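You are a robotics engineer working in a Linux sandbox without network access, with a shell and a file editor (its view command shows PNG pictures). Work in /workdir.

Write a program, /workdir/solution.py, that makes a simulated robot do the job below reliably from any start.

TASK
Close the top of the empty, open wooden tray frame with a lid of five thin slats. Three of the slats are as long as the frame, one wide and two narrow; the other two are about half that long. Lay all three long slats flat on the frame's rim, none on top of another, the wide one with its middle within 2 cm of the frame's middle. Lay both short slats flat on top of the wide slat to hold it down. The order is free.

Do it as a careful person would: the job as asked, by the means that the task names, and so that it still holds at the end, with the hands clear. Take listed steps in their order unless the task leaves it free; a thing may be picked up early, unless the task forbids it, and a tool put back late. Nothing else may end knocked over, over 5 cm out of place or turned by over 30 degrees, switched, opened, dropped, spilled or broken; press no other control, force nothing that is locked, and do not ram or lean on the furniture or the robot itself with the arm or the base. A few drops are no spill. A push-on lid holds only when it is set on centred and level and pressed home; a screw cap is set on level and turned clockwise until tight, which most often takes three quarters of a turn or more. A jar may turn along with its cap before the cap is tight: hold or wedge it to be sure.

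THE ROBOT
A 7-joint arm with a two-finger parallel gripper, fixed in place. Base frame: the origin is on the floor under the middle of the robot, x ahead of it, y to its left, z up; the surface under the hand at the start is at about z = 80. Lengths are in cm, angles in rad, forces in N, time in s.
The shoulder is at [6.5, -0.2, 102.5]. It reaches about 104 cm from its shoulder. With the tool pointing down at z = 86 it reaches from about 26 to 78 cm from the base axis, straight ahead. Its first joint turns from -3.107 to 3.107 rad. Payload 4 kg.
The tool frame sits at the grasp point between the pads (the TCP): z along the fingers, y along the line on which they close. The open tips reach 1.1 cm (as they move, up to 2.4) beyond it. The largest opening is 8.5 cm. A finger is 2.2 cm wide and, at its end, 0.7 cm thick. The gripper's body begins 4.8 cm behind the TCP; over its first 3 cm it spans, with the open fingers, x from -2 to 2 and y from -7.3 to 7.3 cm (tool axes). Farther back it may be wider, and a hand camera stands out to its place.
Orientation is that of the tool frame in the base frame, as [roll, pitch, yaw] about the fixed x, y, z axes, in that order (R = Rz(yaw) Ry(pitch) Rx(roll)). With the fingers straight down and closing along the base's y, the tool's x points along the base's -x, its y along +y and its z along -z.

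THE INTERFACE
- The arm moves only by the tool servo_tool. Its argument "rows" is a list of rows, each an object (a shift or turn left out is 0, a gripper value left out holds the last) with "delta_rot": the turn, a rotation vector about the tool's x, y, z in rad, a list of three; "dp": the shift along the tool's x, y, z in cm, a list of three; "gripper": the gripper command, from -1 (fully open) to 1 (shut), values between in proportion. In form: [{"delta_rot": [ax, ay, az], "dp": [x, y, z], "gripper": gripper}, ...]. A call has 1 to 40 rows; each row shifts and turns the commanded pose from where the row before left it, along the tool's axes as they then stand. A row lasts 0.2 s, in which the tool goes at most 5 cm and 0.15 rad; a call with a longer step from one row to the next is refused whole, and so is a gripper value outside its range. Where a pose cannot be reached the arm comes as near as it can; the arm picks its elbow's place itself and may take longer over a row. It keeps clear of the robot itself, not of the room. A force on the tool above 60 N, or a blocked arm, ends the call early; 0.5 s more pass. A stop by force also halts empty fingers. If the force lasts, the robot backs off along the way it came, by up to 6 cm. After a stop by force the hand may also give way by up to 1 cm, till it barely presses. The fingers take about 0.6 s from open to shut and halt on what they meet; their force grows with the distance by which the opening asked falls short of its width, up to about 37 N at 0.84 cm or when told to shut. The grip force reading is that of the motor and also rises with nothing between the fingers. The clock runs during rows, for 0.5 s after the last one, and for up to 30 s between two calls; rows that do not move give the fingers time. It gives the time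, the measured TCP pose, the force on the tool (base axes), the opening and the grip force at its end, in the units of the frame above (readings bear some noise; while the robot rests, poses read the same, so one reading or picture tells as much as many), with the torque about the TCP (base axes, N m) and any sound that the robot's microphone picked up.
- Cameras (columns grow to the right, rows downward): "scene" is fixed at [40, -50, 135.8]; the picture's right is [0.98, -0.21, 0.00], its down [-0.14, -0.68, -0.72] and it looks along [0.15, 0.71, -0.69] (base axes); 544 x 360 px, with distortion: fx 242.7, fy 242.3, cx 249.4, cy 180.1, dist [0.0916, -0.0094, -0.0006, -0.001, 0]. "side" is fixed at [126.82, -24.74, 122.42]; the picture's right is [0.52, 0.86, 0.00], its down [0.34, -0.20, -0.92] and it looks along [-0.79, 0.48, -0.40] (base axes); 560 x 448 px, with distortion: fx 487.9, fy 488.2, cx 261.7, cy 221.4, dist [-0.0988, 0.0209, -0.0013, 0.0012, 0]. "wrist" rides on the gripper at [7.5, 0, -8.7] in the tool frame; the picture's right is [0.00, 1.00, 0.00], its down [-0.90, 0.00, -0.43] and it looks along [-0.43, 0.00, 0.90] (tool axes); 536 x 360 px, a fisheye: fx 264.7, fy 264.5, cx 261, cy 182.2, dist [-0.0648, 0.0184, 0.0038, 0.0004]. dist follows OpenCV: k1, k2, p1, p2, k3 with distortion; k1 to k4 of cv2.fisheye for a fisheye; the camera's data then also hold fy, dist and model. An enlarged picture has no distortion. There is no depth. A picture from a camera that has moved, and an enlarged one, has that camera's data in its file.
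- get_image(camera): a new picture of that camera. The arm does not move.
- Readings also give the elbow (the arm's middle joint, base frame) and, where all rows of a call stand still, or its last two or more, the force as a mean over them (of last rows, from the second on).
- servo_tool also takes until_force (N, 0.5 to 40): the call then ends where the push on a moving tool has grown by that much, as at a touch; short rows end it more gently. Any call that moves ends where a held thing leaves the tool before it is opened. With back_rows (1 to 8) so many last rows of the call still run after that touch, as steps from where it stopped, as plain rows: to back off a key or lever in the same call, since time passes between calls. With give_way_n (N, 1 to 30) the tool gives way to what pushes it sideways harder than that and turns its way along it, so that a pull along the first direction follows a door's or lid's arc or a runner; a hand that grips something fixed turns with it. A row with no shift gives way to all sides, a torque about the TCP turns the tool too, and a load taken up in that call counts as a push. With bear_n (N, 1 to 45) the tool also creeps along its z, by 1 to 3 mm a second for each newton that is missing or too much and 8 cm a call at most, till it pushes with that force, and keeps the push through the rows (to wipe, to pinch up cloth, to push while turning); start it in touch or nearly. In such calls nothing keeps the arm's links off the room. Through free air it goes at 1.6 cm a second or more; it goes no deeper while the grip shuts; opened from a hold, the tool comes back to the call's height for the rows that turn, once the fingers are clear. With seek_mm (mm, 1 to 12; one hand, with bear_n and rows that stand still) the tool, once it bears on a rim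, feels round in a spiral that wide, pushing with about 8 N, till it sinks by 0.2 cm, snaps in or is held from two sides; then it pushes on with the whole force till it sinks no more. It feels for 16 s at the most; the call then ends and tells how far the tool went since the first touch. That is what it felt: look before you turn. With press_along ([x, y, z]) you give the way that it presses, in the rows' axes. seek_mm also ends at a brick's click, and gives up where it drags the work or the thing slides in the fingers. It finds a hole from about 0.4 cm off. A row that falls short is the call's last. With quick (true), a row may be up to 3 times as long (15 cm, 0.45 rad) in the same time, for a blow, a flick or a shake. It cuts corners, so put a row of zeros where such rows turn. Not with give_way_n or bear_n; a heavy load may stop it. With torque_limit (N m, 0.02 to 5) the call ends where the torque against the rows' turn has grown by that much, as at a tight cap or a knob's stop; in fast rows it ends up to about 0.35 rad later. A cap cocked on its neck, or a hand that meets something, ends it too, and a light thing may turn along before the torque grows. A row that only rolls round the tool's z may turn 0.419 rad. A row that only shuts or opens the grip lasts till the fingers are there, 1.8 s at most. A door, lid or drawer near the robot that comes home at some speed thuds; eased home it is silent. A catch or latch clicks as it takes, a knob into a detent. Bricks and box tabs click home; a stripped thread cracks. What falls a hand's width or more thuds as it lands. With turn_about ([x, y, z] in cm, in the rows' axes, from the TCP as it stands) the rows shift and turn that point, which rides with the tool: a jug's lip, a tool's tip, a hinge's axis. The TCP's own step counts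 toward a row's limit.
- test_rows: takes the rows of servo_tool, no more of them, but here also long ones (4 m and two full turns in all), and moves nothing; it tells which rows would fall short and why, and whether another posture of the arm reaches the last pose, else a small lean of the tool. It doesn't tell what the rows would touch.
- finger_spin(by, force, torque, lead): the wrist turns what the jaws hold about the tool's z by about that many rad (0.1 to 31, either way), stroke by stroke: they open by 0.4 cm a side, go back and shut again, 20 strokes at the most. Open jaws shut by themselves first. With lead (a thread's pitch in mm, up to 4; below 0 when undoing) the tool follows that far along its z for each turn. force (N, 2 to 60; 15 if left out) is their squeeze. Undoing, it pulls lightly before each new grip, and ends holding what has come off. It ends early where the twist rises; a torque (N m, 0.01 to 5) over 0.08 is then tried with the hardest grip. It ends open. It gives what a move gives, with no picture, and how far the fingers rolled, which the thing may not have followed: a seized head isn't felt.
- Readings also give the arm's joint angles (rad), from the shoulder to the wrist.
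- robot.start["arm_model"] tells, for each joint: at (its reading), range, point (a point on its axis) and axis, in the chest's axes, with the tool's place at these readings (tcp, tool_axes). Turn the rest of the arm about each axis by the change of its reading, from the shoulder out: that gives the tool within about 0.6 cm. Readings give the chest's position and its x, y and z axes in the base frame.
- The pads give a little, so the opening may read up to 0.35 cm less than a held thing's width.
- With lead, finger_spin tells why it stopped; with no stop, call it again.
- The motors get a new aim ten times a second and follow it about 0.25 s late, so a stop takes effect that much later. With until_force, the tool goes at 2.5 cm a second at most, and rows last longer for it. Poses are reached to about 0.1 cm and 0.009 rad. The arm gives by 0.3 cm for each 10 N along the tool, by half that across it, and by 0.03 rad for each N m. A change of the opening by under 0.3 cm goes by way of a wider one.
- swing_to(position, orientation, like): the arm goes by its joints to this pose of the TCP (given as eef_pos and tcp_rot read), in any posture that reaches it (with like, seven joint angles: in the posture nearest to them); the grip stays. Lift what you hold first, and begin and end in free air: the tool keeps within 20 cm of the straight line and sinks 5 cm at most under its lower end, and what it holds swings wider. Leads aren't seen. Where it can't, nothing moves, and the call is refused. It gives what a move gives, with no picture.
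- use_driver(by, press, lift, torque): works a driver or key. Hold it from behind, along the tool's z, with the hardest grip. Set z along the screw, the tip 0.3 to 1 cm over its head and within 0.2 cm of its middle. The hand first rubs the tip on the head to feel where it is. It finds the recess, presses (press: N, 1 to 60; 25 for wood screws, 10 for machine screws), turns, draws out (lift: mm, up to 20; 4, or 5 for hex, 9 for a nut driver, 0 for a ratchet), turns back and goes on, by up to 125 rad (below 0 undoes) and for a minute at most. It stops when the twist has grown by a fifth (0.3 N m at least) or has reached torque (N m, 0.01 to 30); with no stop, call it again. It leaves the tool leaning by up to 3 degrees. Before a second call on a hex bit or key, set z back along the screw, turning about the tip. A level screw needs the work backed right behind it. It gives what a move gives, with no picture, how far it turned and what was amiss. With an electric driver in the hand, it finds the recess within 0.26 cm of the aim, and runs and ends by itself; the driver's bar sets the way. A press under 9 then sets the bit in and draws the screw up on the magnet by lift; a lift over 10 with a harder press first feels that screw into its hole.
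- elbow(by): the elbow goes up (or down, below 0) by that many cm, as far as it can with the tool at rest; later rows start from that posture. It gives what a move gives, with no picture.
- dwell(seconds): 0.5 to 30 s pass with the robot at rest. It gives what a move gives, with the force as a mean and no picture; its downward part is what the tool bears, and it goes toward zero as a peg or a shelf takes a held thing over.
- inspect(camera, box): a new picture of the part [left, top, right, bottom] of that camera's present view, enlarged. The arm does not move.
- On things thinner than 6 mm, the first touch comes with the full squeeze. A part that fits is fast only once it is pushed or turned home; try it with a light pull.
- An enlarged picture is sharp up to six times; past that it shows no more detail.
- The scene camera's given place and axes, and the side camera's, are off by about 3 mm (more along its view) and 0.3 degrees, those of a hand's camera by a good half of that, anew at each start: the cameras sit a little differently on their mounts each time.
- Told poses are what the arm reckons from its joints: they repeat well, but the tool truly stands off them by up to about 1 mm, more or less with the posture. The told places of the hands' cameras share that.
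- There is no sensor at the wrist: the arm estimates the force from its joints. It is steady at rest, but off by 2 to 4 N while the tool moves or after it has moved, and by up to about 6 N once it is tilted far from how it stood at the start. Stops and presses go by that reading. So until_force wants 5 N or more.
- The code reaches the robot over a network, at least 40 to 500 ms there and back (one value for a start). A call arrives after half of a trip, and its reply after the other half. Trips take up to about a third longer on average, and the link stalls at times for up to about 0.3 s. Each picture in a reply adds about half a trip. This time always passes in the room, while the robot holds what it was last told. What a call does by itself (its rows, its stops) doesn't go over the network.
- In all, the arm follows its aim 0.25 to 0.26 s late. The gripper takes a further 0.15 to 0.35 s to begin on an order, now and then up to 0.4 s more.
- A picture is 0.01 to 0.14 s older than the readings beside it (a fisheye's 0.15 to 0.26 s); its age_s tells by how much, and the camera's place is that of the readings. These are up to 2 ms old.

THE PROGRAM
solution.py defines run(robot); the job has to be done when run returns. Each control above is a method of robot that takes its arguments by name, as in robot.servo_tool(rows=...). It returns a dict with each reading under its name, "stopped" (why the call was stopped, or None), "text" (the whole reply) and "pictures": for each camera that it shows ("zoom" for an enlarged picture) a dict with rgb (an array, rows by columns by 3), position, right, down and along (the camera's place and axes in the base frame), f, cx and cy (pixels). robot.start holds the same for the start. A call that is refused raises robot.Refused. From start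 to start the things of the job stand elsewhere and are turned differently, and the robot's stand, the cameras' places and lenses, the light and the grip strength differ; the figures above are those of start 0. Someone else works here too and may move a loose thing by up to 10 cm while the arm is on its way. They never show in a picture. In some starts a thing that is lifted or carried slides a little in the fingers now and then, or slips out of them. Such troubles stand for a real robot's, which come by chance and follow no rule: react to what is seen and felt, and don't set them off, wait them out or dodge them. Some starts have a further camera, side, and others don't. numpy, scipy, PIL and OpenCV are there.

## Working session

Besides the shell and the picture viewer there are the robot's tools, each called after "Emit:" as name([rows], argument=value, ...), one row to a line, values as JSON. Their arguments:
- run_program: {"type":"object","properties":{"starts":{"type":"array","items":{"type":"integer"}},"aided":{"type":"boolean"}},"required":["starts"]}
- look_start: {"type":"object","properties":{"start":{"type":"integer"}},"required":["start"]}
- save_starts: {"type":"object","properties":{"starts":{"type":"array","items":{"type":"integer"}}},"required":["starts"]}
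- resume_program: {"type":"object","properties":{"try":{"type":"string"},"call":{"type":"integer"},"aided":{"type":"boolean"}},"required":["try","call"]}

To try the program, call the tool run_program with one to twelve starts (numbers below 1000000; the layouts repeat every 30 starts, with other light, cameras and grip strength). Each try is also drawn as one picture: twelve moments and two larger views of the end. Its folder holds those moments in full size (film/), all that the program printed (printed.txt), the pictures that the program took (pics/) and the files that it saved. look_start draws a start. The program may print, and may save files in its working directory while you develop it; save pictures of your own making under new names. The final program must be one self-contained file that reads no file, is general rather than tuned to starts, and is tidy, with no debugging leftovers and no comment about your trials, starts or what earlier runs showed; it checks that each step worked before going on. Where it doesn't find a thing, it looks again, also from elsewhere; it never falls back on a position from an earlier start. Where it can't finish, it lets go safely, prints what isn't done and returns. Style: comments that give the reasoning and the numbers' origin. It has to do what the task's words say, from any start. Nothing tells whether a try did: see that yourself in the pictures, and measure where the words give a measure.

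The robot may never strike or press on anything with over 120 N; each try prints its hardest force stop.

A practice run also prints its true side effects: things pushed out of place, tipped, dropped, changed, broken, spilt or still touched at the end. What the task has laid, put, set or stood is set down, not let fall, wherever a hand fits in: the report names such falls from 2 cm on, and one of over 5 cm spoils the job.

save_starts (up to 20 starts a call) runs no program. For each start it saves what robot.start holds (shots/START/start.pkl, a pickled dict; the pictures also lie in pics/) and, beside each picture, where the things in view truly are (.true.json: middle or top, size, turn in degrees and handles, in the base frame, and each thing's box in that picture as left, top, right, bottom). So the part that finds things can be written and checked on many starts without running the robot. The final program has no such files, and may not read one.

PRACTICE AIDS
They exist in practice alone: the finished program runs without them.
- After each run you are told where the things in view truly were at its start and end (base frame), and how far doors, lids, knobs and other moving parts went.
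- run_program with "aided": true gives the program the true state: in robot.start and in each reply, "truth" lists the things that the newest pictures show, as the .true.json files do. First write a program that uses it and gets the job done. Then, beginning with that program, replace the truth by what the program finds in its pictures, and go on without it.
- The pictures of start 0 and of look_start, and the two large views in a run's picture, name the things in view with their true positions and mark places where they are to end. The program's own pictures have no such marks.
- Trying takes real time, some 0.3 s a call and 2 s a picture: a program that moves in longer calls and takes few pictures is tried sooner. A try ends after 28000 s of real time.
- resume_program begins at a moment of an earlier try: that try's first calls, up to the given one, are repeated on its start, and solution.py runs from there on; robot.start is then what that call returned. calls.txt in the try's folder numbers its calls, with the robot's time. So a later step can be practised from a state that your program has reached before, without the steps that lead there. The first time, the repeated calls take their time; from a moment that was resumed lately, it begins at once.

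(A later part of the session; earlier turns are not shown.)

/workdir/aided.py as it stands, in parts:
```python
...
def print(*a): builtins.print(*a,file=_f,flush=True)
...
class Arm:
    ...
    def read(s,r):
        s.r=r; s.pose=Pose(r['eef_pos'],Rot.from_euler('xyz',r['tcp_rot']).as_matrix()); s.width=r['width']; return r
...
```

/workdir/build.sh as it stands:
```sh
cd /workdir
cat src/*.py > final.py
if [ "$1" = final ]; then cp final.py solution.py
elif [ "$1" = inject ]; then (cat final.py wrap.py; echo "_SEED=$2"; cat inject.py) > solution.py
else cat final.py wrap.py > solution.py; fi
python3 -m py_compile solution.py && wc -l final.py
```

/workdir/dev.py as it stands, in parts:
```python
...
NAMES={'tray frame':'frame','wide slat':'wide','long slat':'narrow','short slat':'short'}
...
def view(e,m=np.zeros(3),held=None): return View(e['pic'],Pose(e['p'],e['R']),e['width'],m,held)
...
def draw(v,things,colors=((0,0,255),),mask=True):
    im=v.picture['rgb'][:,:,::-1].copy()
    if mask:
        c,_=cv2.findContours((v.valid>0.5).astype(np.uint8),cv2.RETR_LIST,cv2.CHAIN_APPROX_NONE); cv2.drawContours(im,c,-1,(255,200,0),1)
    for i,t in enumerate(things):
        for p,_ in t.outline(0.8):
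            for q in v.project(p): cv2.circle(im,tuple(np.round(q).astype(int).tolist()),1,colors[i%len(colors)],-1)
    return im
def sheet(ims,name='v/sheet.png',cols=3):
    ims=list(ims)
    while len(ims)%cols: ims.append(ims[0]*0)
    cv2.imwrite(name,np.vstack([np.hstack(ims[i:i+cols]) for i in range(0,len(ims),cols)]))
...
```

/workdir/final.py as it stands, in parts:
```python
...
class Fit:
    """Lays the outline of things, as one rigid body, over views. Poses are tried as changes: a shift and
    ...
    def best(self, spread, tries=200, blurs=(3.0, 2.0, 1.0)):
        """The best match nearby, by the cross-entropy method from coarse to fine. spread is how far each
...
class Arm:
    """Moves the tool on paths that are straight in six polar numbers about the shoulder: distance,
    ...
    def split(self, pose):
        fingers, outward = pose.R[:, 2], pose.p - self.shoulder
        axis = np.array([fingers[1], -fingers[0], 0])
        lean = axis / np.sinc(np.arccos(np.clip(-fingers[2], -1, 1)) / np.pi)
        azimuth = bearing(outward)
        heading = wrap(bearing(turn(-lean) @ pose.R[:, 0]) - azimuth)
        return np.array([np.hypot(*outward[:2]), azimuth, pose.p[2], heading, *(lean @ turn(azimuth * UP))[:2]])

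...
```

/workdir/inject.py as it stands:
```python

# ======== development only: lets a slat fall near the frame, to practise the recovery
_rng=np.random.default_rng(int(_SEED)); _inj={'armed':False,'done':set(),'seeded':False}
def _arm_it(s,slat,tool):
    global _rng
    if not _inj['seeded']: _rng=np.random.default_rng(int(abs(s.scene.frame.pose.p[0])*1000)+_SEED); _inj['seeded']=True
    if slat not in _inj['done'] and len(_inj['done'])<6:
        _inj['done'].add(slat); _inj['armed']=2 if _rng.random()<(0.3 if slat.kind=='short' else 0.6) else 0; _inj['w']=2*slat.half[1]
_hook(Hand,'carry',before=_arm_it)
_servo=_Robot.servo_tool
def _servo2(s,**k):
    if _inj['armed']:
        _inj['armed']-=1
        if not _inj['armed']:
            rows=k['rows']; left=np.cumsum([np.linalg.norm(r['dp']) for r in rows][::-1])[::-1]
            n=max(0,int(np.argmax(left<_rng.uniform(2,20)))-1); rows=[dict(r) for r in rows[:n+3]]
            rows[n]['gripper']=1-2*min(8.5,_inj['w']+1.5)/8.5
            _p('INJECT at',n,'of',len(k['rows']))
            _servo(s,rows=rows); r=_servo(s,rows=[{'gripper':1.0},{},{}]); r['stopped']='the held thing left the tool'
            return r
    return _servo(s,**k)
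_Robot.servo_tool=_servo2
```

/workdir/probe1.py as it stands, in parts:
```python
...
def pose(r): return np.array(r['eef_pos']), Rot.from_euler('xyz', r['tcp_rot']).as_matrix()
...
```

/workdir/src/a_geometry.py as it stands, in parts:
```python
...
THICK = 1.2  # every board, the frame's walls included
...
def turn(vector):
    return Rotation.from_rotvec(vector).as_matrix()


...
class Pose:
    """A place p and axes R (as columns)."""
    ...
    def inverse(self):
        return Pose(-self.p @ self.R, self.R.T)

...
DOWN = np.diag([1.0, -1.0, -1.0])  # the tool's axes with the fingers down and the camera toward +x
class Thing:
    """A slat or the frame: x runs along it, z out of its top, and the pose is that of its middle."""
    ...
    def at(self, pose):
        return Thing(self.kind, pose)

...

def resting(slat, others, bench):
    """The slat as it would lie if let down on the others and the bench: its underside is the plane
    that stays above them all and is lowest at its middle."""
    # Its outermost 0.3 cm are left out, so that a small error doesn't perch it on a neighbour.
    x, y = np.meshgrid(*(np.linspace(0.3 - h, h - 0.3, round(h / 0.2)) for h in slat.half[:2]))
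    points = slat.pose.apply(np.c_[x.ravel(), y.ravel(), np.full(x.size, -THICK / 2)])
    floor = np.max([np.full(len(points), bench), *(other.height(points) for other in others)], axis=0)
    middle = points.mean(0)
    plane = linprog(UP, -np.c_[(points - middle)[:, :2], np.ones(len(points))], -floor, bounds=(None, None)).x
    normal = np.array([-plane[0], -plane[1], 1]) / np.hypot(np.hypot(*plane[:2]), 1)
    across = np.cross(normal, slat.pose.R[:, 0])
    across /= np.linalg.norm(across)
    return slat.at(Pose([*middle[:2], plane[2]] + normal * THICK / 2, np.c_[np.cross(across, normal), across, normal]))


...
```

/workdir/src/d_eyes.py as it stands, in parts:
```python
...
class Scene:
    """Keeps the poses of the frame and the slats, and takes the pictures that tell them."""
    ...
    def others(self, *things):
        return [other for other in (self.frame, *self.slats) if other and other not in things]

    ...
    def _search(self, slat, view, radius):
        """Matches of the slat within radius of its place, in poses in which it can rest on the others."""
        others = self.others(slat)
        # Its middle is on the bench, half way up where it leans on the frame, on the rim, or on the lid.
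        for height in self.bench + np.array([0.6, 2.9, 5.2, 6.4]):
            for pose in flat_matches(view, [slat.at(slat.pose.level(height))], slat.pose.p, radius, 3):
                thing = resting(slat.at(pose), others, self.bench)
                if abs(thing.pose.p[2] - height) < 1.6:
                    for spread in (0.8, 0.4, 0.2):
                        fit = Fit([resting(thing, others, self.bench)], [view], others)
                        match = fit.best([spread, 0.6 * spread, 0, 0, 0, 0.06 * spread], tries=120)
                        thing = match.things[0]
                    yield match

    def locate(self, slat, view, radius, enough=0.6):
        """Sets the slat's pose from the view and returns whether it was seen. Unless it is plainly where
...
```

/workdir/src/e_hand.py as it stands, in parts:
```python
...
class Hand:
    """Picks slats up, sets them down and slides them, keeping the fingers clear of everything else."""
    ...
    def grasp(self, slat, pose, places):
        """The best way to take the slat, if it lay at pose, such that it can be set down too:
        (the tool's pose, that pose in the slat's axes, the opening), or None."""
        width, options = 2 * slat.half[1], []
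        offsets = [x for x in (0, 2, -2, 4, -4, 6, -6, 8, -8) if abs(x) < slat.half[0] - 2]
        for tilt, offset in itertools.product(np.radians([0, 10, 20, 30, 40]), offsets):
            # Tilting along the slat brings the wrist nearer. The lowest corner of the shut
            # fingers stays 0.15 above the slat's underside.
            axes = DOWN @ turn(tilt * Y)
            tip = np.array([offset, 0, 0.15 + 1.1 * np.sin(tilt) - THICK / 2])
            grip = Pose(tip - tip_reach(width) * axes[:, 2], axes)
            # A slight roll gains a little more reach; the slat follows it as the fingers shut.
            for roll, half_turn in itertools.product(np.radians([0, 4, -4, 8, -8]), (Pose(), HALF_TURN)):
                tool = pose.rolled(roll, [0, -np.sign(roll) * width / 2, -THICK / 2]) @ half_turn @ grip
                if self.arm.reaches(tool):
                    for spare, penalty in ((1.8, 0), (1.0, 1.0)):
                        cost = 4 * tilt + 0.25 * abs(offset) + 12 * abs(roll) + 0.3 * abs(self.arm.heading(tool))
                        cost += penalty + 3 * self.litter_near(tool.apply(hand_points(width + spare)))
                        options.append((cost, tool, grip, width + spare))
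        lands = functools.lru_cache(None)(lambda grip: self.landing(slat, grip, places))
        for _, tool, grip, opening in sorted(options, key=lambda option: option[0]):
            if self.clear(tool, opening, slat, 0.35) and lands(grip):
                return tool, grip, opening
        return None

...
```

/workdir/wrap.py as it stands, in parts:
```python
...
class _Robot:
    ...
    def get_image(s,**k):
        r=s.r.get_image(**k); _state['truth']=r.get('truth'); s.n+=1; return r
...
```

View /workdir/runs/011_start18/film.png

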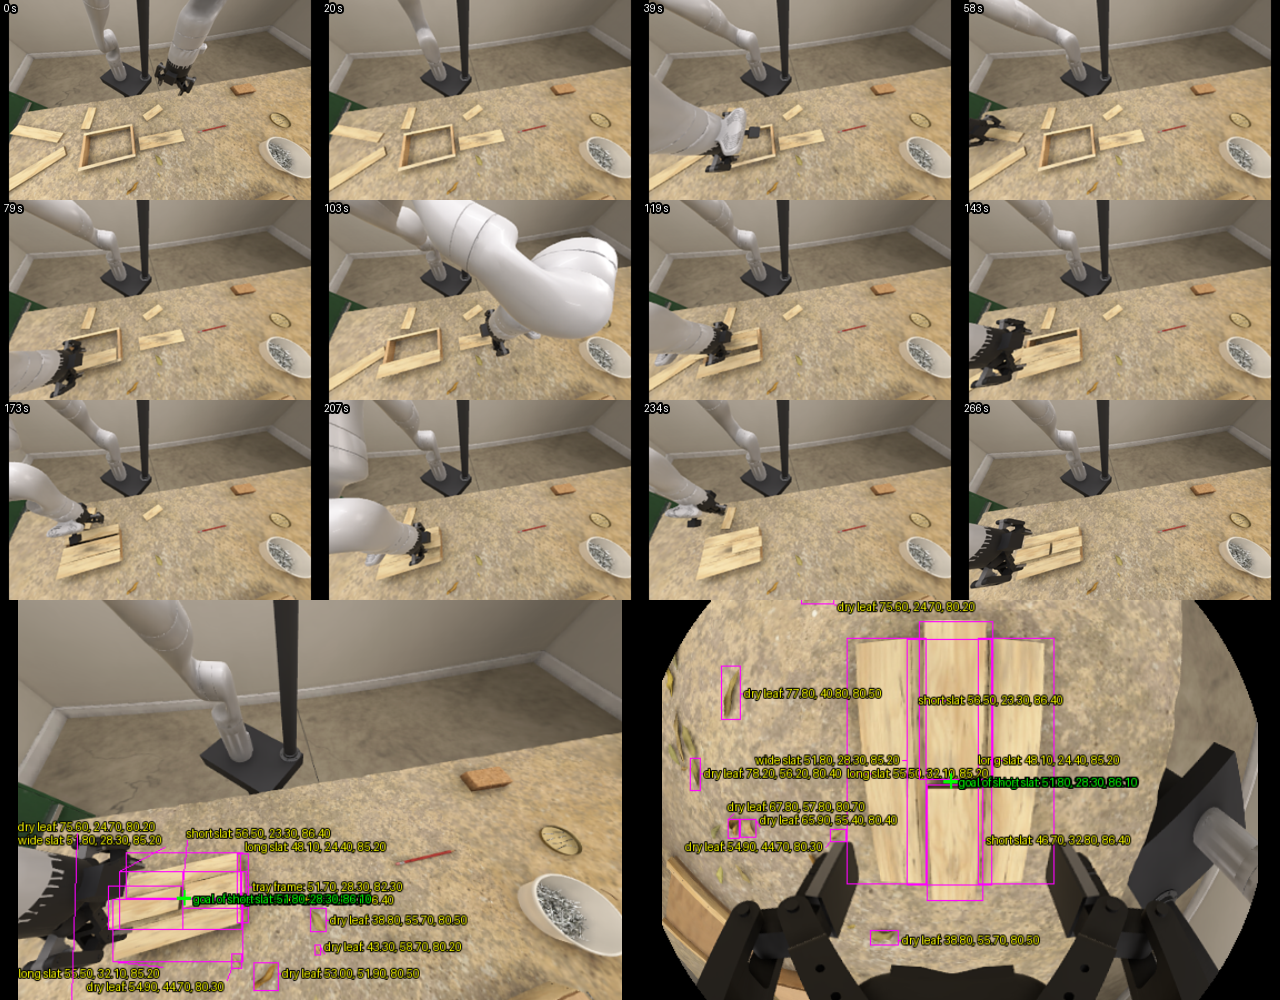

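```bash
cd /workdir && sh build.sh
```

```text
1088 final.py
```

Emit:
run_program(starts=[18], aided=true)

```text
start 18: the program ran to its end; ended at 242 s after 119 calls; force stops 0; side effects: none; picture: runs/012_start18/film.png
truly, at the start (base frame, cm): long slat middle [70.9, 11.9, 80.6], turned 159.0 degrees; tray frame middle [46.7, 32.5, 82.3], turned 135.0 degrees; long slat middle [62.1, -1.8, 80.6], turned 112.0 degrees; wide slat middle [30.2, 52.5, 80.6], turned 135.0 degrees; short slat middle [43.3, 11.9, 80.6], turned 33.0 degrees; short slat middle [20.0, 40.8, 80.6], turned -19.0 degrees; dry leaf middle [38.8, 55.7, 80.5], turned 71.0 degrees; pencil middle [9.2, 72.8, 80.4], turned 138.0 degrees; dry leaf middle [43.3, 58.7, 80.2], turned 70.0 degrees
truly, at the end (base frame, cm): long slat middle [43.1, 28.8, 85.2], turned 135.0 degrees; tray frame middle [46.7, 32.5, 82.3], turned 135.0 degrees; long slat middle [50.6, 36.3, 85.2], turned 135.0 degrees; wide slat middle [46.7, 32.7, 85.2], turned -45.0 degrees; short slat middle [51.4, 27.7, 86.4], turned -45.0 degrees; short slat middle [41.8, 37.3, 86.4], turned -45.0 degrees; dry leaf middle [54.9, 44.7, 80.3], turned 78.0 degrees; dry leaf middle [53.0, 51.9, 80.5], turned -16.0 degrees; dry leaf middle [38.8, 55.7, 80.5], turned 71.0 degrees; dry leaf middle [43.3, 58.7, 80.2], turned 70.0 degrees; dry leaf middle [75.6, 24.7, 80.2], turned 66.0 degrees; dry leaf middle [65.9, 55.4, 80.4], turned -178.0 degrees; dry leaf middle [77.8, 40.8, 80.5], turned 106.0 degrees; dry leaf middle [51.7, 63.4, 80.2], turned 36.0 degrees; dry leaf middle [67.8, 57.8, 80.7], turned -78.0 degrees; dry leaf middle [63.1, 66.2, 80.3], turned 164.0 degrees
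Setback with a narrow slat: the slat slipped out of the fingers
The lid is laid.
```

```bash
cd /workdir && grep -v '   #' runs/012_start18/trace.txt | cut -c1-150 | grep 'LAY\|LOCATE\|CONFIRM\|RECOVER' | head -40; python3 - <<'E'
import pickle,numpy as np,glob
# when did things move without the hand?
for d in sorted(glob.glob('runs/00[89]*/log.pkl')+glob.glob('runs/01*/log.pkl')):
    L=pickle.load(open(d,'rb')); tr=open(d.replace('log.pkl','trace.txt')).read().split('\n')
    for i in range(1,len(L)):
        a,b=L[i-1],L[i]
        if b['tag'] in('pick','calibrate','survey') or (b['tag']=='find' and a['tag'] in('check_lid','calibrate')):
            for t in b['truth']:
                if 'slat' in t['name'] or 'frame' in t['name']:
                    same=[s for s in a['truth'] if s['name']==t['name']]
                    if not same or np.hypot(*t['centre'][:2])>98: continue
                    g=min(np.linalg.norm(np.array(s['centre'])-t['centre']) for s in same)
                    if 1.5<g<11: print(d[5:-8],i,a['tag'],b['tag'],t['name'],round(g,1),np.round(t['centre'],0),np.round(b['p']))
E
```

```text
   44 LAY narrow (0, 5.2)
   48   LOCATE narrow True [62.01 -1.88 80.6 ] q 0.89/0.62 n1 err [-0.04  0.11  0.  ] 0.0 tilt 0/0
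   51   CONFIRM True q 0.87/0.58 n1 err [0.17 0.12 0.  ] 0.1 tilt 0/0
   71   LOCATE narrow True [50.42 36.14 85.2 ] q 0.84/0.53 n1 err [-0.09 -0.03  0.  ] -0.3 tilt 0/0
   71 LAY wide (0, 0)
   78   LOCATE wide True [30.2  52.56 80.6 ] q 0.90/0.86 n1 err [ 0.04 -0.05  0.  ] 0.0 tilt 0/0
   80   CONFIRM True q 0.90/0.89 n1 err [-0.01 -0.06  0.  ] -0.0 tilt 0/0
  103   LOCATE wide True [45.12 31.26 85.2 ] q 0.88/0.64 n1 err [-0.1  -0.01  0.  ] 0.1 tilt 0/0
  119   LOCATE wide True [46.52 32.61 85.2 ] q 0.81/0.51 n1 err [-0.06 -0.05  0.  ] -0.2 tilt 0/0
  119 LAY narrow (0, -5.2)
  122   LOCATE narrow True [70.84 11.94 80.6 ] q 0.87/0.74 n1 err [ 0.07 -0.02  0.  ] 0.5 tilt 0/0
  125   CONFIRM True q 0.85/0.59 n1 err [0.13 0.01 0.  ] 0.5 tilt 0/0
  133 RECOVER narrow
  136   LOCATE narrow True [70.99 11.97 80.6 ] q 0.88/0.78 n1 err [-0.09 -0.06  0.  ] 0.1 tilt 0/0
  139 LAY narrow (0, -5.2)
  143   LOCATE narrow True [71.07 12.01 80.6 ] q 0.88/0.77 n1 err [-0.03 -0.    0.  ] 0.1 tilt 0/0
  145   CONFIRM True q 0.85/0.64 n1 err [-0.17 -0.08  0.  ] 0.1 tilt 0/0
  165   LOCATE narrow True [42.01 27.82 85.2 ] q 0.88/0.75 n1 err [-0.08 -0.05  0.  ] 0.5 tilt 0/0
  180   LOCATE narrow True [43.07 28.81 85.2 ] q 0.85/0.73 n1 err [-0.03 -0.01  0.  ] 0.2 tilt 0/0
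  180 LAY short (-6.7, 0)
  188   LOCATE short True [19.99 40.78 80.6 ] q 0.88/0.79 n1 err [0.01 0.03 0.  ] -0.4 tilt 0/0
  190   CONFIRM True q 0.87/0.75 n1 err [-0.06  0.01  0.  ] -0.4 tilt 0/0
  215   LOCATE short True [41.64 37.35 86.4 ] q 0.83/0.69 n1 err [-0.15 -0.07  0.  ] 0.3 tilt 0/0
  215 LAY short (6.7, 0)
  220   LOCATE short True [43.28 11.92 80.6 ] q 0.89/0.82 n1 err [-0.    0.03  0.  ] 0.7 tilt 0/0
  222   CONFIRM True q 0.89/0.81 n1 err [-0.06 -0.03  0.  ] 0.5 tilt 0/0
  242   LOCATE short True [51.38 27.69 86.4 ] q 0.88/0.86 n1 err [-0.01 -0.02  0.  ] 0.1 tilt 0/0
008_start2 7 find pick long slat 9.8 [61. 36. 81.] [59. 26. 86.]
009_start13 7 find pick long slat 5.2 [58. -9. 81.] [63. -8. 86.]
009_start21 24 find pick long slat 8.0 [86. 26. 81.] [85. 11. 87.]
010_start3 20 find pick long slat 5.3 [79. 12. 81.] [80.  6. 86.]
011_start19 26 find pick long slat 7.3 [66.  0. 81.] [62. -6. 86.]
011_start29 11 find pick wide slat 5.9 [11. 54. 81.] [ 5. 56. 86.]
```

```bash
cd /workdir && cat > solution.py <<'E'
def run(robot):
    r=robot.get_image(camera="wrist")
    print(r['time_s'],r['eef_pos'],r['width'],[(t['name'],t['centre'],t['yaw'],t['tilt']) for t in r['truth'] if 'frame' in t['name'] or 'long' in t['name']])
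E
```

```text
(no output)
```

Emit:
resume_program(try="runs/011_start18", call=21, aided=true)

```text
start 18: the program crashed; ended at 63 s after 1 calls; force stops 0; side effects: frame was pushed out of place; picture: runs/013_start18/film.png
truly, at the start (base frame, cm): long slat middle [70.9, 11.9, 80.6], turned 159.0 degrees; tray frame middle [46.7, 32.5, 82.3], turned 135.0 degrees; long slat middle [62.1, -1.8, 80.6], turned 112.0 degrees; wide slat middle [30.2, 52.5, 80.6], turned 135.0 degrees; short slat middle [43.3, 11.9, 80.6], turned 33.0 degrees; short slat middle [20.0, 40.8, 80.6], turned -19.0 degrees; dry leaf middle [38.8, 55.7, 80.5], turned 71.0 degrees; pencil middle [9.2, 72.8, 80.4], turned 138.0 degrees; dry leaf middle [43.3, 58.7, 80.2], turned 70.0 degrees
truly, at the end (base frame, cm): long slat middle [70.9, 11.9, 80.6], turned 159.0 degrees; tray frame middle [51.7, 28.3, 82.3], turned 136.0 degrees; long slat middle [55.9, 30.3, 85.2], turned 137.0 degrees; wide slat middle [30.2, 52.5, 80.6], turned 135.0 degrees; short slat middle [43.3, 11.9, 80.6], turned 33.0 degrees; short slat middle [20.0, 40.8, 80.6], turned -19.0 degrees; dry leaf middle [54.9, 44.7, 80.3], turned 78.0 degrees; dry leaf middle [53.0, 51.9, 80.5], turned -16.0 degrees; dry leaf middle [38.8, 55.7, 80.5], turned 71.0 degrees; dry leaf middle [43.3, 58.7, 80.2], turned 70.0 degrees; dry leaf middle [65.9, 55.4, 80.4], turned -178.0 degrees; dry leaf middle [51.7, 63.4, 80.2], turned 36.0 degrees; dry leaf middle [67.8, 57.8, 80.7], turned -78.0 degrees; dry leaf middle [77.8, 40.8, 80.5], turned 106.0 degrees; dry leaf middle [75.6, 24.7, 80.2], turned 66.0 degrees; dry leaf middle [63.1, 66.2, 80.3], turned 164.0 degrees
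Traceback (most recent call last):
  File "solution.py", line 3, in run
    print(r['time_s'],r['eef_pos'],r['width'],[(t['name'],t['centre'],t['yaw'],t['tilt']) for t in r['truth'] if 'frame' in t['name'] or 'long' in t['name']])
          ~^^^^^^^^^^
KeyError: 'time_s'
```

Emit:
resume_program(try="runs/011_start18", call=23, aided=true)

```text
start 18: the program crashed; ended at 66 s after 1 calls; force stops 0; side effects: frame was pushed out of place; picture: runs/014_start18/film.png
truly, at the start (base frame, cm): long slat middle [70.9, 11.9, 80.6], turned 159.0 degrees; tray frame middle [46.7, 32.5, 82.3], turned 135.0 degrees; long slat middle [62.1, -1.8, 80.6], turned 112.0 degrees; wide slat middle [30.2, 52.5, 80.6], turned 135.0 degrees; short slat middle [43.3, 11.9, 80.6], turned 33.0 degrees; short slat middle [20.0, 40.8, 80.6], turned -19.0 degrees; dry leaf middle [38.8, 55.7, 80.5], turned 71.0 degrees; pencil middle [9.2, 72.8, 80.4], turned 138.0 degrees; dry leaf middle [43.3, 58.7, 80.2], turned 70.0 degrees
truly, at the end (base frame, cm): long slat middle [70.9, 11.9, 80.6], turned 159.0 degrees; tray frame middle [51.7, 28.3, 82.3], turned 136.0 degrees; long slat middle [55.9, 30.3, 85.2], turned 137.0 degrees; wide slat middle [30.2, 52.5, 80.6], turned 135.0 degrees; short slat middle [43.3, 11.9, 80.6], turned 33.0 degrees; short slat middle [20.0, 40.8, 80.6], turned -19.0 degrees; dry leaf middle [54.9, 44.7, 80.3], turned 78.0 degrees; dry leaf middle [53.0, 51.9, 80.5], turned -16.0 degrees; dry leaf middle [38.8, 55.7, 80.5], turned 71.0 degrees; dry leaf middle [43.3, 58.7, 80.2], turned 70.0 degrees; dry leaf middle [65.9, 55.4, 80.4], turned -178.0 degrees; dry leaf middle [51.7, 63.4, 80.2], turned 36.0 degrees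; dry leaf middle [67.8, 57.8, 80.7], turned -78.0 degrees; dry leaf middle [77.8, 40.8, 80.5], turned 106.0 degrees; dry leaf middle [75.6, 24.7, 80.2], turned 66.0 degrees; dry leaf middle [63.1, 66.2, 80.3], turned 164.0 degrees
Traceback (most recent call last):
  File "solution.py", line 3, in run
    print(r['time_s'],r['eef_pos'],r['width'],[(t['name'],t['centre'],t['yaw'],t['tilt']) for t in r['truth'] if 'frame' in t['name'] or 'long' in t['name']])
          ~^^^^^^^^^^
KeyError: 'time_s'
```

```bash
cd /workdir && python3 - <<'E'
def sub(f,a,b):
    s=open(f).read(); assert s.count(a)==1,(f,a,s.count(a)); open(f,'w').write(s.replace(a,b))
sub('src/a_geometry.py','''def resting(slat, others, bench):
    """The slat as it would lie if let down on the others and the bench: its underside is the plane
    that stays above them all and is lowest at its middle."""
    # Its outermost 0.3 cm are left out, so that a small error doesn't perch it on a neighbour.
    x, y = np.meshgrid(*(np.linspace(0.3 - h, h - 0.3, round(h / 0.2)) for h in slat.half[:2]))
''','''def twins(a, b):
    """Whether two things are of one size and, seen from above, in nearly the same place."""
    off = a.pose.inverse() @ b.pose
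    return a.kind == b.kind and abs(off.p[0]) < 3 and abs(off.p[1]) < 1.5 and abs(off.R[1, 0]) < 0.15


def resting(slat, others, bench, margin=-0.3):
    """The slat as it would lie if let down on the others and the bench: its underside is the plane
    that stays above them all and is lowest at its middle. The margin is added to it all round, and so
    decides whether it perches on a neighbour that it only just meets."""
    x, y = np.meshgrid(*(np.linspace(-h - margin, h + margin, round(h / 0.2)) for h in slat.half[:2]))
''')
sub('src/d_eyes.py','''                thing = resting(slat.at(pose), others, self.bench)
                if abs(thing.pose.p[2] - height) < 1.6:
                    for spread in (0.8, 0.4, 0.2):
                        fit = Fit([resting(thing, others, self.bench)], [view], others)
                        match = fit.best([spread, 0.6 * spread, 0, 0, 0, 0.06 * spread], tries=120)
                        thing = match.things[0]
                    yield match
''','''                for margin in (-0.3, 0.4):
                    thing = resting(slat.at(pose), others, self.bench, margin)
                    if abs(thing.pose.p[2] - height) < 1.6:
                        for spread in (0.8, 0.4, 0.2):
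                            fit = Fit([resting(thing, others, self.bench, margin)], [view], others)
                            match = fit.best([spread, 0.6 * spread, 0, 0, 0, 0.06 * spread], tries=120)
                            thing = match.things[0]
                        # What seems to lie exactly on its twin is just that twin.
                        if not any(twins(thing, other) for other in others):
                            yield match
''')
sub('src/e_hand.py','''        for tilt, offset in itertools.product(np.radians([0, 10, 20, 30, 40]), offsets):
            # Tilting along the slat brings the wrist nearer. The lowest corner of the shut
            # fingers stays 0.15 above the slat's underside.
            axes = DOWN @ turn(tilt * Y)
            tip = np.array([offset, 0, 0.15 + 1.1 * np.sin(tilt) - THICK / 2])
''','''        # The lowest corner of the shut fingers stays just above the slat's underside, or higher up
        # where the slat slopes.
        heights = (0.15, 0.55) if pose.slope > 0.05 else (0.15,)
        for tilt, offset, height in itertools.product(np.radians([0, 10, 20, 30, 40]), offsets, heights):
            # Tilting along the slat brings the wrist nearer.
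            axes = DOWN @ turn(tilt * Y)
            tip = np.array([offset, 0, height + 1.1 * np.sin(tilt) - THICK / 2])
''')
sub('src/e_hand.py','''                        cost += penalty + 3 *''','''                        cost += penalty + 3 * height + 3 *''')
E
cat > t9.py <<'E'
# replay: search for a slat from the belief logged with the picture
exec(open('dev.py').read())
import sys
ims=[]
for a in sys.argv[1:]:
    r,s,i,k=a.split(':'); e=pickle.load(open(f'runs/{r}_start{s}/log.pkl','rb'))[int(i)]
    S=Scene(Stub,Arm(Stub)); S.frame,*S.slats=[Thing(kk,Pose(p,R)) for kk,p,R in e['model']]; s=S.slats[int(k)]; v=view(e,e['mount'])
    t0=time.time(); ok=S.locate(s,v,14)
    tr=min([t for t in e['truth'] if NAMES.get(t['name'])==s.kind],key=lambda t:np.linalg.norm(t['centre']-s.pose.p))
    m=Fit([s],[v],S.others(s)).match(np.zeros(6))
    g=Hand(S.arm,S).grasp(s,s.pose,[(0,Pose([50,0,95]),(-np.inf,np.inf))])
    print(a,ok,s.pose.p-tr['centre'],np.degrees(s.pose.slope).round(),tr['tilt'],'%.2f/%.2f'%(m.mean,m.weakest),'%.1fs'%(time.time()-t0),g and (g[1].p,g[2]))
    ims.append(draw(v,[s],mask=False))
sheet(ims)
E
python3 t9.py 011:23:8:0 011:23:9:0 011:23:14:0 011:23:16:0; python3 t8.py 010 | tail -20
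```

```text
011:23:8:0 True [ 0.02 -0.02  0.05] 14.0 16 0.80/0.30 2.2s (array([0.  , 0.  , 1.75]), np.float64(6.3999999999999995))
011:23:9:0 True [ 0.07 -0.02  0.05] 14.0 16 0.83/0.47 2.0s (array([0.  , 0.  , 1.75]), np.float64(6.3999999999999995))
011:23:14:0 True [ 0.06  0.18 -0.6 ] 0.0 16 0.76/-0.02 2.2s (array([-4.  ,  0.  ,  1.75]), np.float64(6.3999999999999995))
011:23:16:0 True [ 0.07  0.18 -0.6 ] 0.0 16 0.76/-0.01 2.1s (array([-4.  ,  0.  ,  1.75]), np.float64(6.3999999999999995))
runs/010_start10/log.pkl 17 min q [0.77 0.36] max err [0.21 0.08 0.   0.48]
runs/010_start11/log.pkl 17 min q [0.69 0.19] max err [0.14 0.17 0.   0.7 ]
runs/010_start14/log.pkl 17 min q [0.75 0.45] max err [0.13 0.09 0.   0.43]
runs/010_start15/log.pkl 22 min q [0.77 0.47] max err [0.11 0.06 0.   0.84]
runs/010_start17/log.pkl 17 min q [0.76 0.4 ] max err [0.2  0.08 0.   0.53]
    27 narrow True [0.52 0.03 0.   0.21] 3 0.50/0.01 0.0
runs/010_start25/log.pkl 17 min q [0.5  0.01] max err [0.52 0.12 0.   0.59]
runs/010_start3/log.pkl 19 min q [0.78 0.4 ] max err [0.24 0.17 0.   1.13]
runs/010_start6/log.pkl 17 min q [0.77 0.41] max err [0.07 0.06 0.   0.36]
runs/010_start8/log.pkl 17 min q [0.81 0.65] max err [0.11 0.16 0.   0.87]
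runs/010_start9/log.pkl 17 min q [0.8  0.58] max err [0.11 0.11 0.   0.54]
```

```bash
cd /workdir && python3 - <<'E'
s=open('inject.py').read()
s=s.replace("""    if slat not in _inj['done'] and len(_inj['done'])<6:
        _inj['done'].add(slat); _inj['armed']=2 if _rng.random()<(0.3 if slat.kind=='short' else 0.6) else 0; _inj['w']=2*slat.half[1]""",
"""    _inj[slat]=_inj.get(slat,0)+1
    if _inj[slat]<=2:
        _inj['armed']=2 if _rng.random()<((0.3 if slat.kind=='short' else 0.85) if _inj[slat]==1 else 0.15) else 0; _inj['w']=2*slat.half[1]""")
s=s.replace("_rng.uniform(2,20)","_rng.uniform(5,22)")
open('inject.py','w').write(s)
E
sh build.sh inject 2
```

```text
1099 final.py
```

Emit:
run_program(starts=[30,31,32,33,34,35,36,37,38,39], aided=true)

```text
start 30: the program ran to its end; ended at 408 s after 231 calls; force stops 0; side effects: none; picture: runs/015_start30/film.png
truly, at the start (base frame, cm): long slat middle [85.6, 19.9, 80.6], turned -110.0 degrees; tray frame middle [50.2, 36.1, 82.3], turned 135.0 degrees; long slat middle [68.9, -4.7, 80.6], turned 58.0 degrees; wide slat middle [9.2, 45.1, 80.6], turned 135.0 degrees; short slat middle [54.4, 4.2, 80.6], turned 140.0 degrees; short slat middle [38.9, 24.7, 80.6], turned 175.0 degrees; dry leaf middle [58.4, 48.3, 80.3], turned 78.0 degrees; dry leaf middle [79.2, 28.3, 80.2], turned 66.0 degrees
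truly, at the end (base frame, cm): long slat middle [46.6, 32.2, 85.2], turned 135.0 degrees; tray frame middle [50.2, 36.1, 82.3], turned 135.0 degrees; long slat middle [53.9, 39.9, 85.2], turned -45.0 degrees; wide slat middle [50.3, 36.1, 85.2], turned -45.0 degrees; short slat middle [54.9, 31.5, 86.4], turned 135.0 degrees; short slat middle [45.5, 40.9, 86.4], turned -45.0 degrees; dry leaf middle [58.4, 48.3, 80.3], turned 78.0 degrees; dry leaf middle [56.5, 55.4, 80.5], turned -16.0 degrees; dry leaf middle [42.3, 59.3, 80.5], turned 71.0 degrees; dry leaf middle [46.9, 62.2, 80.2], turned 70.0 degrees; dry leaf middle [79.2, 28.3, 80.2], turned 66.0 degrees; dry leaf middle [69.4, 59.0, 80.4], turned -178.0 degrees; dry leaf middle [81.4, 44.3, 80.5], turned 106.0 degrees; dry leaf middle [55.2, 66.9, 80.2], turned 36.0 degrees; dry leaf middle [71.3, 61.3, 80.7], turned -78.0 degrees; dry leaf middle [66.6, 69.8, 80.3], turned 164.0 degrees
Setback with a narrow slat: the slat slipped out of the fingers
Setback with a narrow slat: the held thing left the tool
Setback with a narrow slat: the slat slipped out of the fingers
Setback with a narrow slat: the slat slipped out of the fingers
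Setback with a wide slat: the slat slipped out of the fingers
Setback with a wide slat: the slat slipped out of the fingers
Setback with a wide slat: the held thing left the tool
Setback with a wide slat: the slat slipped out of the fingers
Setback with a narrow slat: the slat slipped out of the fingers
Setback with a narrow slat: the held thing left the tool
Setback with a short slat: the slat slipped out of the fingers
The lid is laid.

start 31: the program ran to its end; ended at 326 s after 178 calls; force stops 0; side effects: none; picture: runs/015_start31/film.png
truly, at the start (base frame, cm): long slat middle [68.5, 11.5, 80.6], turned -76.0 degrees; tray frame middle [41.4, 39.2, 82.3], turned -41.0 degrees; long slat middle [51.0, 4.2, 80.6], turned 141.0 degrees; wide slat middle [19.7, 59.4, 80.6], turned 135.0 degrees; short slat middle [30.2, 22.6, 80.6], turned 76.0 degrees; short slat middle [19.0, 32.7, 80.6], turned 159.0 degrees; dry leaf middle [72.1, 28.3, 80.2], turned 66.0 degrees
truly, at the end (base frame, cm): long slat middle [37.8, 35.4, 85.2], turned -42.0 degrees; tray frame middle [41.4, 39.2, 82.3], turned -41.0 degrees; long slat middle [45.0, 43.3, 85.2], turned 138.0 degrees; wide slat middle [41.5, 39.3, 85.2], turned -42.0 degrees; short slat middle [46.4, 34.8, 86.4], turned -41.0 degrees; short slat middle [36.3, 43.7, 86.4], turned -41.0 degrees; dry leaf middle [51.4, 48.3, 80.3], turned 78.0 degrees; dry leaf middle [49.4, 55.4, 80.5], turned -16.0 degrees; dry leaf middle [35.2, 59.3, 80.5], turned 71.0 degrees; dry leaf middle [62.3, 59.0, 80.4], turned -178.0 degrees; dry leaf middle [48.1, 66.9, 80.2], turned 36.0 degrees; dry leaf middle [64.2, 61.3, 80.7], turned -78.0 degrees; dry leaf middle [72.1, 28.3, 80.2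], turned 66.0 degrees; dry leaf middle [74.3, 44.3, 80.5], turned 106.0 degrees; dry leaf middle [59.6, 69.8, 80.3], turned 164.0 degrees; dry leaf middle [67.2, 65.9, 80.4], turned 82.0 degrees
Setback with a narrow slat: the slat slipped out of the fingers
Setback with a wide slat: the slat slipped out of the fingers
Setback with a narrow slat: the slat slipped out of the fingers
Setback with a short slat: the slat slipped out of the fingers
The lid is laid.

start 32: the program ran to its end; ended at 358 s after 212 calls; force stops 0; side effects: none; picture: runs/015_start32/film.png
truly, at the start (base frame, cm): long slat middle [70.9, 11.7, 80.6], turned 161.0 degrees; tray frame middle [33.4, 28.1, 82.3], turned -43.0 degrees; long slat middle [59.0, 26.2, 80.6], turned 46.0 degrees; wide slat middle [11.7, 53.6, 80.6], turned 135.0 degrees; short slat middle [42.6, 5.3, 80.6], turned -73.0 degrees; short slat middle [11.1, 35.3, 80.6], turned 79.0 degrees; dry leaf middle [72.1, 28.3, 80.2], turned 66.0 degrees; dry leaf middle [51.4, 48.3, 80.3], turned 78.0 degrees
truly, at the end (base frame, cm): long slat middle [29.9, 24.2, 85.2], turned 137.0 degrees; tray frame middle [33.4, 28.1, 82.3], turned -43.0 degrees; long slat middle [37.1, 32.0, 85.2], turned -43.0 degrees; wide slat middle [33.5, 28.1, 85.2], turned -43.0 degrees; short slat middle [38.5, 23.5, 86.4], turned -42.0 degrees; short slat middle [28.5, 32.7, 86.4], turned 137.0 degrees; dry leaf middle [51.4, 48.3, 80.3], turned 78.0 degrees; dry leaf middle [49.4, 55.4, 80.5], turned -16.0 degrees; dry leaf middle [35.2, 59.3, 80.5], turned 71.0 degrees; dry leaf middle [39.8, 62.2, 80.2], turned 70.0 degrees; dry leaf middle [72.1, 28.3, 80.2], turned 66.0 degrees
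Setback with a narrow slat: the slat slipped out of the fingers
Setback with a wide slat: the slat slipped out of the fingers
Setback with a wide slat: the slat slipped out of the fingers
Setback with a narrow slat: the slat slipped out of the fingers
Setback with a narrow slat: the slat slipped out of the fingers
Setback with a short slat: the slat slipped out of the fingers
The lid is laid.

start 33: the program ran to its end; ended at 346 s after 203 calls; force stops 0; side effects: none; picture: runs/015_start33/film.png
truly, at the start (base frame, cm): long slat middle [82.0, 7.8, 80.6], turned -137.0 degrees; tray frame middle [49.5, 33.9, 82.3], turned -35.0 degrees; long slat middle [53.0, -7.1, 80.6], turned 154.0 degrees; wide slat middle [0.1, 44.8, 80.6], turned 135.0 degrees; short slat middle [39.7, 11.0, 80.6], turned -30.0 degrees; short slat middle [25.4, 31.7, 80.6], turned 86.0 degrees; dry leaf middle [75.6, 24.7, 80.2], turned 66.0 degrees
truly, at the end (base frame, cm): long slat middle [46.6, 29.7, 85.2], turned 145.0 degrees; tray frame middle [49.5, 33.9, 82.3], turned -35.0 degrees; long slat middle [52.6, 38.4, 85.2], turned 145.0 degrees; wide slat middle [49.6, 34.1, 85.2], turned -35.0 degrees; short slat middle [55.2, 30.1, 86.4], turned -35.0 degrees; short slat middle [44.1, 37.8, 86.4], turned -35.0 degrees; dry leaf middle [54.9, 44.7, 80.3], turned 78.0 degrees; dry leaf middle [53.0, 51.9, 80.5], turned -16.0 degrees; dry leaf middle [38.8, 55.8, 80.5], turned 71.0 degrees; dry leaf middle [75.6, 24.7, 80.2], turned 66.0 degrees; dry leaf middle [65.9, 55.4, 80.4], turned -178.0 degrees; dry leaf middle [77.8, 40.8, 80.5], turned 106.0 degrees; dry leaf middle [67.8, 57.8, 80.7], turned -78.0 degrees; dry leaf middle [51.7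, 63.4, 80.2], turned 36.0 degrees; dry leaf middle [63.1, 66.2, 80.3], turned 164.0 degrees; dry leaf middle [70.8, 62.4, 80.4], turned 82.0 degrees
Setback with a narrow slat: the slat slipped out of the fingers
Setback with a narrow slat: the slat slipped out of the fingers
Setback with a wide slat: the slat slipped out of the fingers
Setback with a wide slat: the slat slipped out of the fingers
Setback with a narrow slat: the slat slipped out of the fingers
The lid is laid.

start 34: the program ran to its end; ended at 319 s after 186 calls; force stops 0; side effects: none; picture: runs/015_start34/film.png
truly, at the start (base frame, cm): long slat middle [78.1, 13.6, 80.6], turned 76.0 degrees; tray frame middle [59.1, 40.7, 82.3], turned 133.0 degrees; long slat middle [53.5, 23.1, 80.6], turned -48.0 degrees; wide slat middle [27.2, 50.7, 80.6], turned 135.0 degrees; short slat middle [47.2, 14.7, 80.6], turned -15.0 degrees; short slat middle [32.7, 31.3, 80.6], turned 31.0 degrees
truly, at the end (base frame, cm): long slat middle [55.3, 37.1, 85.2], turned -47.0 degrees; tray frame middle [59.1, 40.7, 82.3], turned 133.0 degrees; long slat middle [62.9, 44.5, 85.2], turned -47.0 degrees; wide slat middle [59.2, 40.7, 85.2], turned -47.0 degrees; short slat middle [63.7, 35.8, 86.4], turned -47.0 degrees; short slat middle [54.5, 45.6, 86.4], turned 133.0 degrees; dry leaf middle [62.0, 51.8, 80.3], turned 78.0 degrees; dry leaf middle [60.1, 58.9, 80.5], turned -16.0 degrees; dry leaf middle [82.7, 31.8, 80.2], turned 66.0 degrees; dry leaf middle [72.9, 62.5, 80.4], turned -178.0 degrees; dry leaf middle [84.9, 47.8, 80.5], turned 106.0 degrees; dry leaf middle [45.9, 62.8, 80.5], turned 71.0 degrees; dry leaf middle [50.4, 65.7, 80.2], turned 70.0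 degrees; dry leaf middle [74.8, 64.9, 80.7], turned -78.0 degrees; dry leaf middle [58.7, 70.5, 80.2], turned 36.0 degrees; dry leaf middle [85.3, 63.3, 80.4], turned -55.0 degrees
Setback with a narrow slat: the slat slipped out of the fingers
Setback with a narrow slat: the slat slipped out of the fingers
Setback with a wide slat: the slat slipped out of the fingers
Setback with a wide slat: the slat slipped out of the fingers
Setback with a narrow slat: the slat slipped out of the fingers
The lid is laid.

start 35: the program ran to its end; ended at 343 s after 172 calls; force stops 0; side effects: none; picture: runs/015_start35/film.png
truly, at the start (base frame, cm): long slat middle [74.4, -18.9, 80.6], turned 31.0 degrees; tray frame middle [61.0, 20.0, 82.3], turned 90.0 degrees; long slat middle [46.1, -9.8, 80.6], turned -121.0 degrees; wide slat middle [55.7, 51.9, 80.6], turned 90.0 degrees; short slat middle [41.3, 19.3, 80.6], turned -31.0 degrees; short slat middle [43.8, 36.1, 80.6], turned -77.0 degrees
truly, at the end (base frame, cm): long slat middle [55.7, 20.4, 85.2], turned 90.0 degrees; tray frame middle [61.0, 20.0, 82.3], turned 90.0 degrees; long slat middle [66.3, 20.0, 85.2], turned -90.0 degrees; wide slat middle [61.0, 19.7, 85.2], turned 90.0 degrees; short slat middle [61.0, 13.4, 86.4], turned 90.0 degrees; short slat middle [61.0, 26.7, 86.4], turned -90.0 degrees; dry leaf middle [75.4, 22.8, 80.3], turned 33.0 degrees; dry leaf middle [79.1, 29.2, 80.5], turned -61.0 degrees; dry leaf middle [71.8, 42.0, 80.5], turned 26.0 degrees; dry leaf middle [77.1, 40.9, 80.2], turned 25.0 degrees; dry leaf middle [90.8, 22.7, 80.4], turned 137.0 degrees; dry leaf middle [86.3, 38.3, 80.2], turned -9.0 degrees; dry leaf middle [76.0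, -6.0, 80.2], turned 21.0 degrees; dry leaf middle [93.8, 23.0, 80.7], turned -123.0 degrees; dry leaf middle [88.8, 3.8, 80.5], turned 61.0 degrees; dry leaf middle [96.4, 32.2, 80.3], turned 119.0 degrees
Setback with a narrow slat: the slat slipped out of the fingers
Setback with a wide slat: the slat slipped out of the fingers
Setback with a wide slat: the slat slipped out of the fingers
Setback with a short slat: the slat slipped out of the fingers
The lid is laid.

start 36: the program ran to its end; ended at 281 s after 155 calls; force stops 0; side effects: none; picture: runs/015_start36/film.png
truly, at the start (base frame, cm): long slat middle [75.9, 8.5, 80.6], turned 137.0 degrees; tray frame middle [53.7, 32.5, 82.3], turned 135.0 degrees; long slat middle [52.4, 6.4, 80.6], turned -136.0 degrees; wide slat middle [30.5, 48.2, 80.6], turned 135.0 degrees; short slat middle [46.6, 17.0, 80.6], turned 59.0 degrees; short slat middle [28.7, 33.7, 80.6], turned 22.0 degrees; pencil middle [16.3, 72.8, 80.4], turned 138.0 degrees; dry leaf middle [45.9, 55.8, 80.5], turned 71.0 degrees; dry leaf middle [50.4, 58.7, 80.2], turned 70.0 degrees
truly, at the end (base frame, cm): long slat middle [49.6, 29.2, 85.2], turned 135.0 degrees; tray frame middle [53.7, 32.5, 82.3], turned 135.0 degrees; long slat middle [57.7, 36.2, 85.2], turned 135.0 degrees; wide slat middle [53.6, 32.7, 85.2], turned 135.0 degrees; short slat middle [58.5, 27.9, 86.4], turned -45.0 degrees; short slat middle [49.0, 37.3, 86.4], turned -45.0 degrees; dry leaf middle [62.0, 44.7, 80.3], turned 78.0 degrees; dry leaf middle [60.1, 51.9, 80.5], turned -16.0 degrees; dry leaf middle [45.9, 55.8, 80.5], turned 71.0 degrees; dry leaf middle [50.4, 58.7, 80.2], turned 70.0 degrees; dry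 leaf middle [82.7, 24.7, 80.2], turned 66.0 degrees; dry leaf middle [72.9, 55.4, 80.4], turned -178.0 degrees; dry leaf middle [84.9, 40.8, 80.5], turned 106.0 degrees; dry leaf middle [58.7, 63.4, 80.2], turned 36.0 degrees; dry leaf middle [74.8, 57.8, 80.7], turned -78.0 degrees; dry leaf middle [70.2, 66.2, 80.3], turned 164.0 degrees
Setback with a narrow slat: the slat slipped out of the fingers
Setback with a wide slat: the slat slipped out of the fingers
Setback with a narrow slat: the slat slipped out of the fingers
The lid is laid.

start 37: the program ran to its end; ended at 365 s after 174 calls; force stops 0; side effects: none; picture: runs/015_start37/film.png
truly, at the start (base frame, cm): long slat middle [77.6, 14.8, 80.6], turned -126.0 degrees; tray frame middle [50.2, 36.1, 82.3], turned 135.0 degrees; long slat middle [62.2, 2.4, 80.6], turned 138.0 degrees; wide slat middle [14.4, 63.9, 80.6], turned 135.0 degrees; short slat middle [51.5, -0.2, 80.6], turned 135.0 degrees; short slat middle [16.9, 38.7, 80.6], turned -105.0 degrees; dry leaf middle [58.4, 48.3, 80.3], turned 78.0 degrees
truly, at the end (base frame, cm): long slat middle [46.7, 32.3, 85.2], turned -45.0 degrees; tray frame middle [50.2, 36.1, 82.3], turned 135.0 degrees; long slat middle [54.1, 40.0, 85.2], turned 135.0 degrees; wide slat middle [50.4, 36.1, 85.2], turned -45.0 degrees; short slat middle [55.0, 31.3, 86.4], turned 135.0 degrees; short slat middle [45.5, 40.8, 86.4], turned -45.0 degrees; dry leaf middle [58.4, 48.3, 80.3], turned 78.0 degrees; dry leaf middle [56.5, 55.4, 80.5], turned -16.0 degrees; dry leaf middle [42.3, 59.3, 80.5], turned 71.0 degrees; dry leaf middle [79.2, 28.3, 80.2], turned 66.0 degrees; dry leaf middle [69.4, 59.0, 80.4],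 turned -178.0 degrees; dry leaf middle [81.4, 44.3, 80.5], turned 106.0 degrees; dry leaf middle [55.2, 66.9, 80.2], turned 36.0 degrees; dry leaf middle [71.3, 61.3, 80.7], turned -78.0 degrees; dry leaf middle [66.6, 69.8, 80.3], turned 164.0 degrees; dry leaf middle [74.3, 65.9, 80.4], turned 82.0 degrees
Setback with a narrow slat: the slat slipped out of the fingers
Setback with a wide slat: the slat slipped out of the fingers
Setback with a narrow slat: the slat slipped out of the fingers
Setback with a short slat: the slat slipped out of the fingers
The lid is laid.

start 38: the program ran to its end; ended at 306 s after 177 calls; force stops 0; side effects: none; picture: runs/015_start38/film.png
truly, at the start (base frame, cm): long slat middle [85.4, 17.4, 80.6], turned -89.0 degrees; tray frame middle [61.2, 37.8, 82.3], turned 132.0 degrees; long slat middle [68.8, 0.6, 80.6], turned 31.0 degrees; wide slat middle [24.2, 47.9, 80.6], turned 135.0 degrees; short slat middle [57.9, 11.7, 80.6], turned 154.0 degrees; short slat middle [48.5, 49.6, 80.6], turned 35.0 degrees
truly, at the end (base frame, cm): long slat middle [57.4, 34.3, 85.2], turned 133.0 degrees; tray frame middle [61.2, 37.8, 82.3], turned 132.0 degrees; long slat middle [65.2, 41.5, 85.2], turned -47.0 degrees; wide slat middle [61.2, 38.0, 85.2], turned -47.0 degrees; short slat middle [65.7, 33.0, 86.4], turned 133.0 degrees; short slat middle [56.6, 42.7, 86.4], turned -47.0 degrees; dry leaf middle [62.0, 51.8, 80.3], turned 78.0 degrees; dry leaf middle [82.7, 31.8, 80.2], turned 66.0 degrees; dry leaf middle [60.1, 58.9, 80.5], turned -16.0 degrees; dry leaf middle [84.9, 47.8, 80.5], turned 106.0 degrees; dry leaf middle [72.9, 62.5, 80.4], turned -178.0 degrees; dry leaf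 middle [45.9, 62.8, 80.5], turned 71.0 degrees; dry leaf middle [74.8, 64.9, 80.7], turned -78.0 degrees; dry leaf middle [58.7, 70.5, 80.2], turned 36.0 degrees; dry leaf middle [85.3, 63.3, 80.4], turned -55.0 degrees; dry leaf middle [89.4, 59.3, 80.4], turned 160.0 degrees
Setback with a narrow slat: the slat slipped out of the fingers
Setback with a wide slat: the slat slipped out of the fingers
Setback with a wide slat: the slat slipped out of the fingers
Setback with a narrow slat: the slat slipped out of the fingers
The lid is laid.

start 39: the program ran to its end; ended at 302 s after 159 calls; force stops 0; side effects: none; picture: runs/015_start39/film.png
truly, at the start (base frame, cm): long slat middle [73.5, 9.9, 80.6], turned -178.0 degrees; tray frame middle [48.2, 39.7, 82.3], turned -38.0 degrees; long slat middle [49.6, 11.7, 80.6], turned -138.0 degrees; wide slat middle [25.3, 57.0, 80.6], turned 135.0 degrees; short slat middle [42.4, 18.4, 80.6], turned -135.0 degrees; short slat middle [35.0, 29.9, 80.6], turned 171.0 degrees; dry leaf middle [42.3, 59.3, 80.5], turned 71.0 degrees
truly, at the end (base frame, cm): long slat middle [45.0, 35.5, 85.2], turned 141.0 degrees; tray frame middle [48.2, 39.7, 82.3], turned -38.0 degrees; long slat middle [51.6, 43.9, 85.2], turned 141.0 degrees; wide slat middle [48.2, 39.8, 85.2], turned -39.0 degrees; short slat middle [53.4, 35.5, 86.4], turned 141.0 degrees; short slat middle [42.9, 43.9, 86.4], turned 142.0 degrees; dry leaf middle [58.4, 48.3, 80.3], turned 78.0 degrees; dry leaf middle [56.5, 55.4, 80.5], turned -16.0 degrees; dry leaf middle [42.3, 59.3, 80.5], turned 71.0 degrees; dry leaf middle [69.4, 59.0, 80.4], turned -178.0 degrees; dry leaf middle [55.2, 66.9, 80.2],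 turned 36.0 degrees; dry leaf middle [71.3, 61.3, 80.7], turned -78.0 degrees; dry leaf middle [79.2, 28.3, 80.2], turned 66.0 degrees; dry leaf middle [81.4, 44.3, 80.5], turned 106.0 degrees; dry leaf middle [66.6, 69.8, 80.3], turned 164.0 degrees; dry leaf middle [74.3, 65.9, 80.4], turned 82.0 degrees
Setback with a wide slat: the slat slipped out of the fingers
Setback with a short slat: the slat slipped out of the fingers
Setback with a short slat: the slat slipped out of the fingers
The lid is laid.
```

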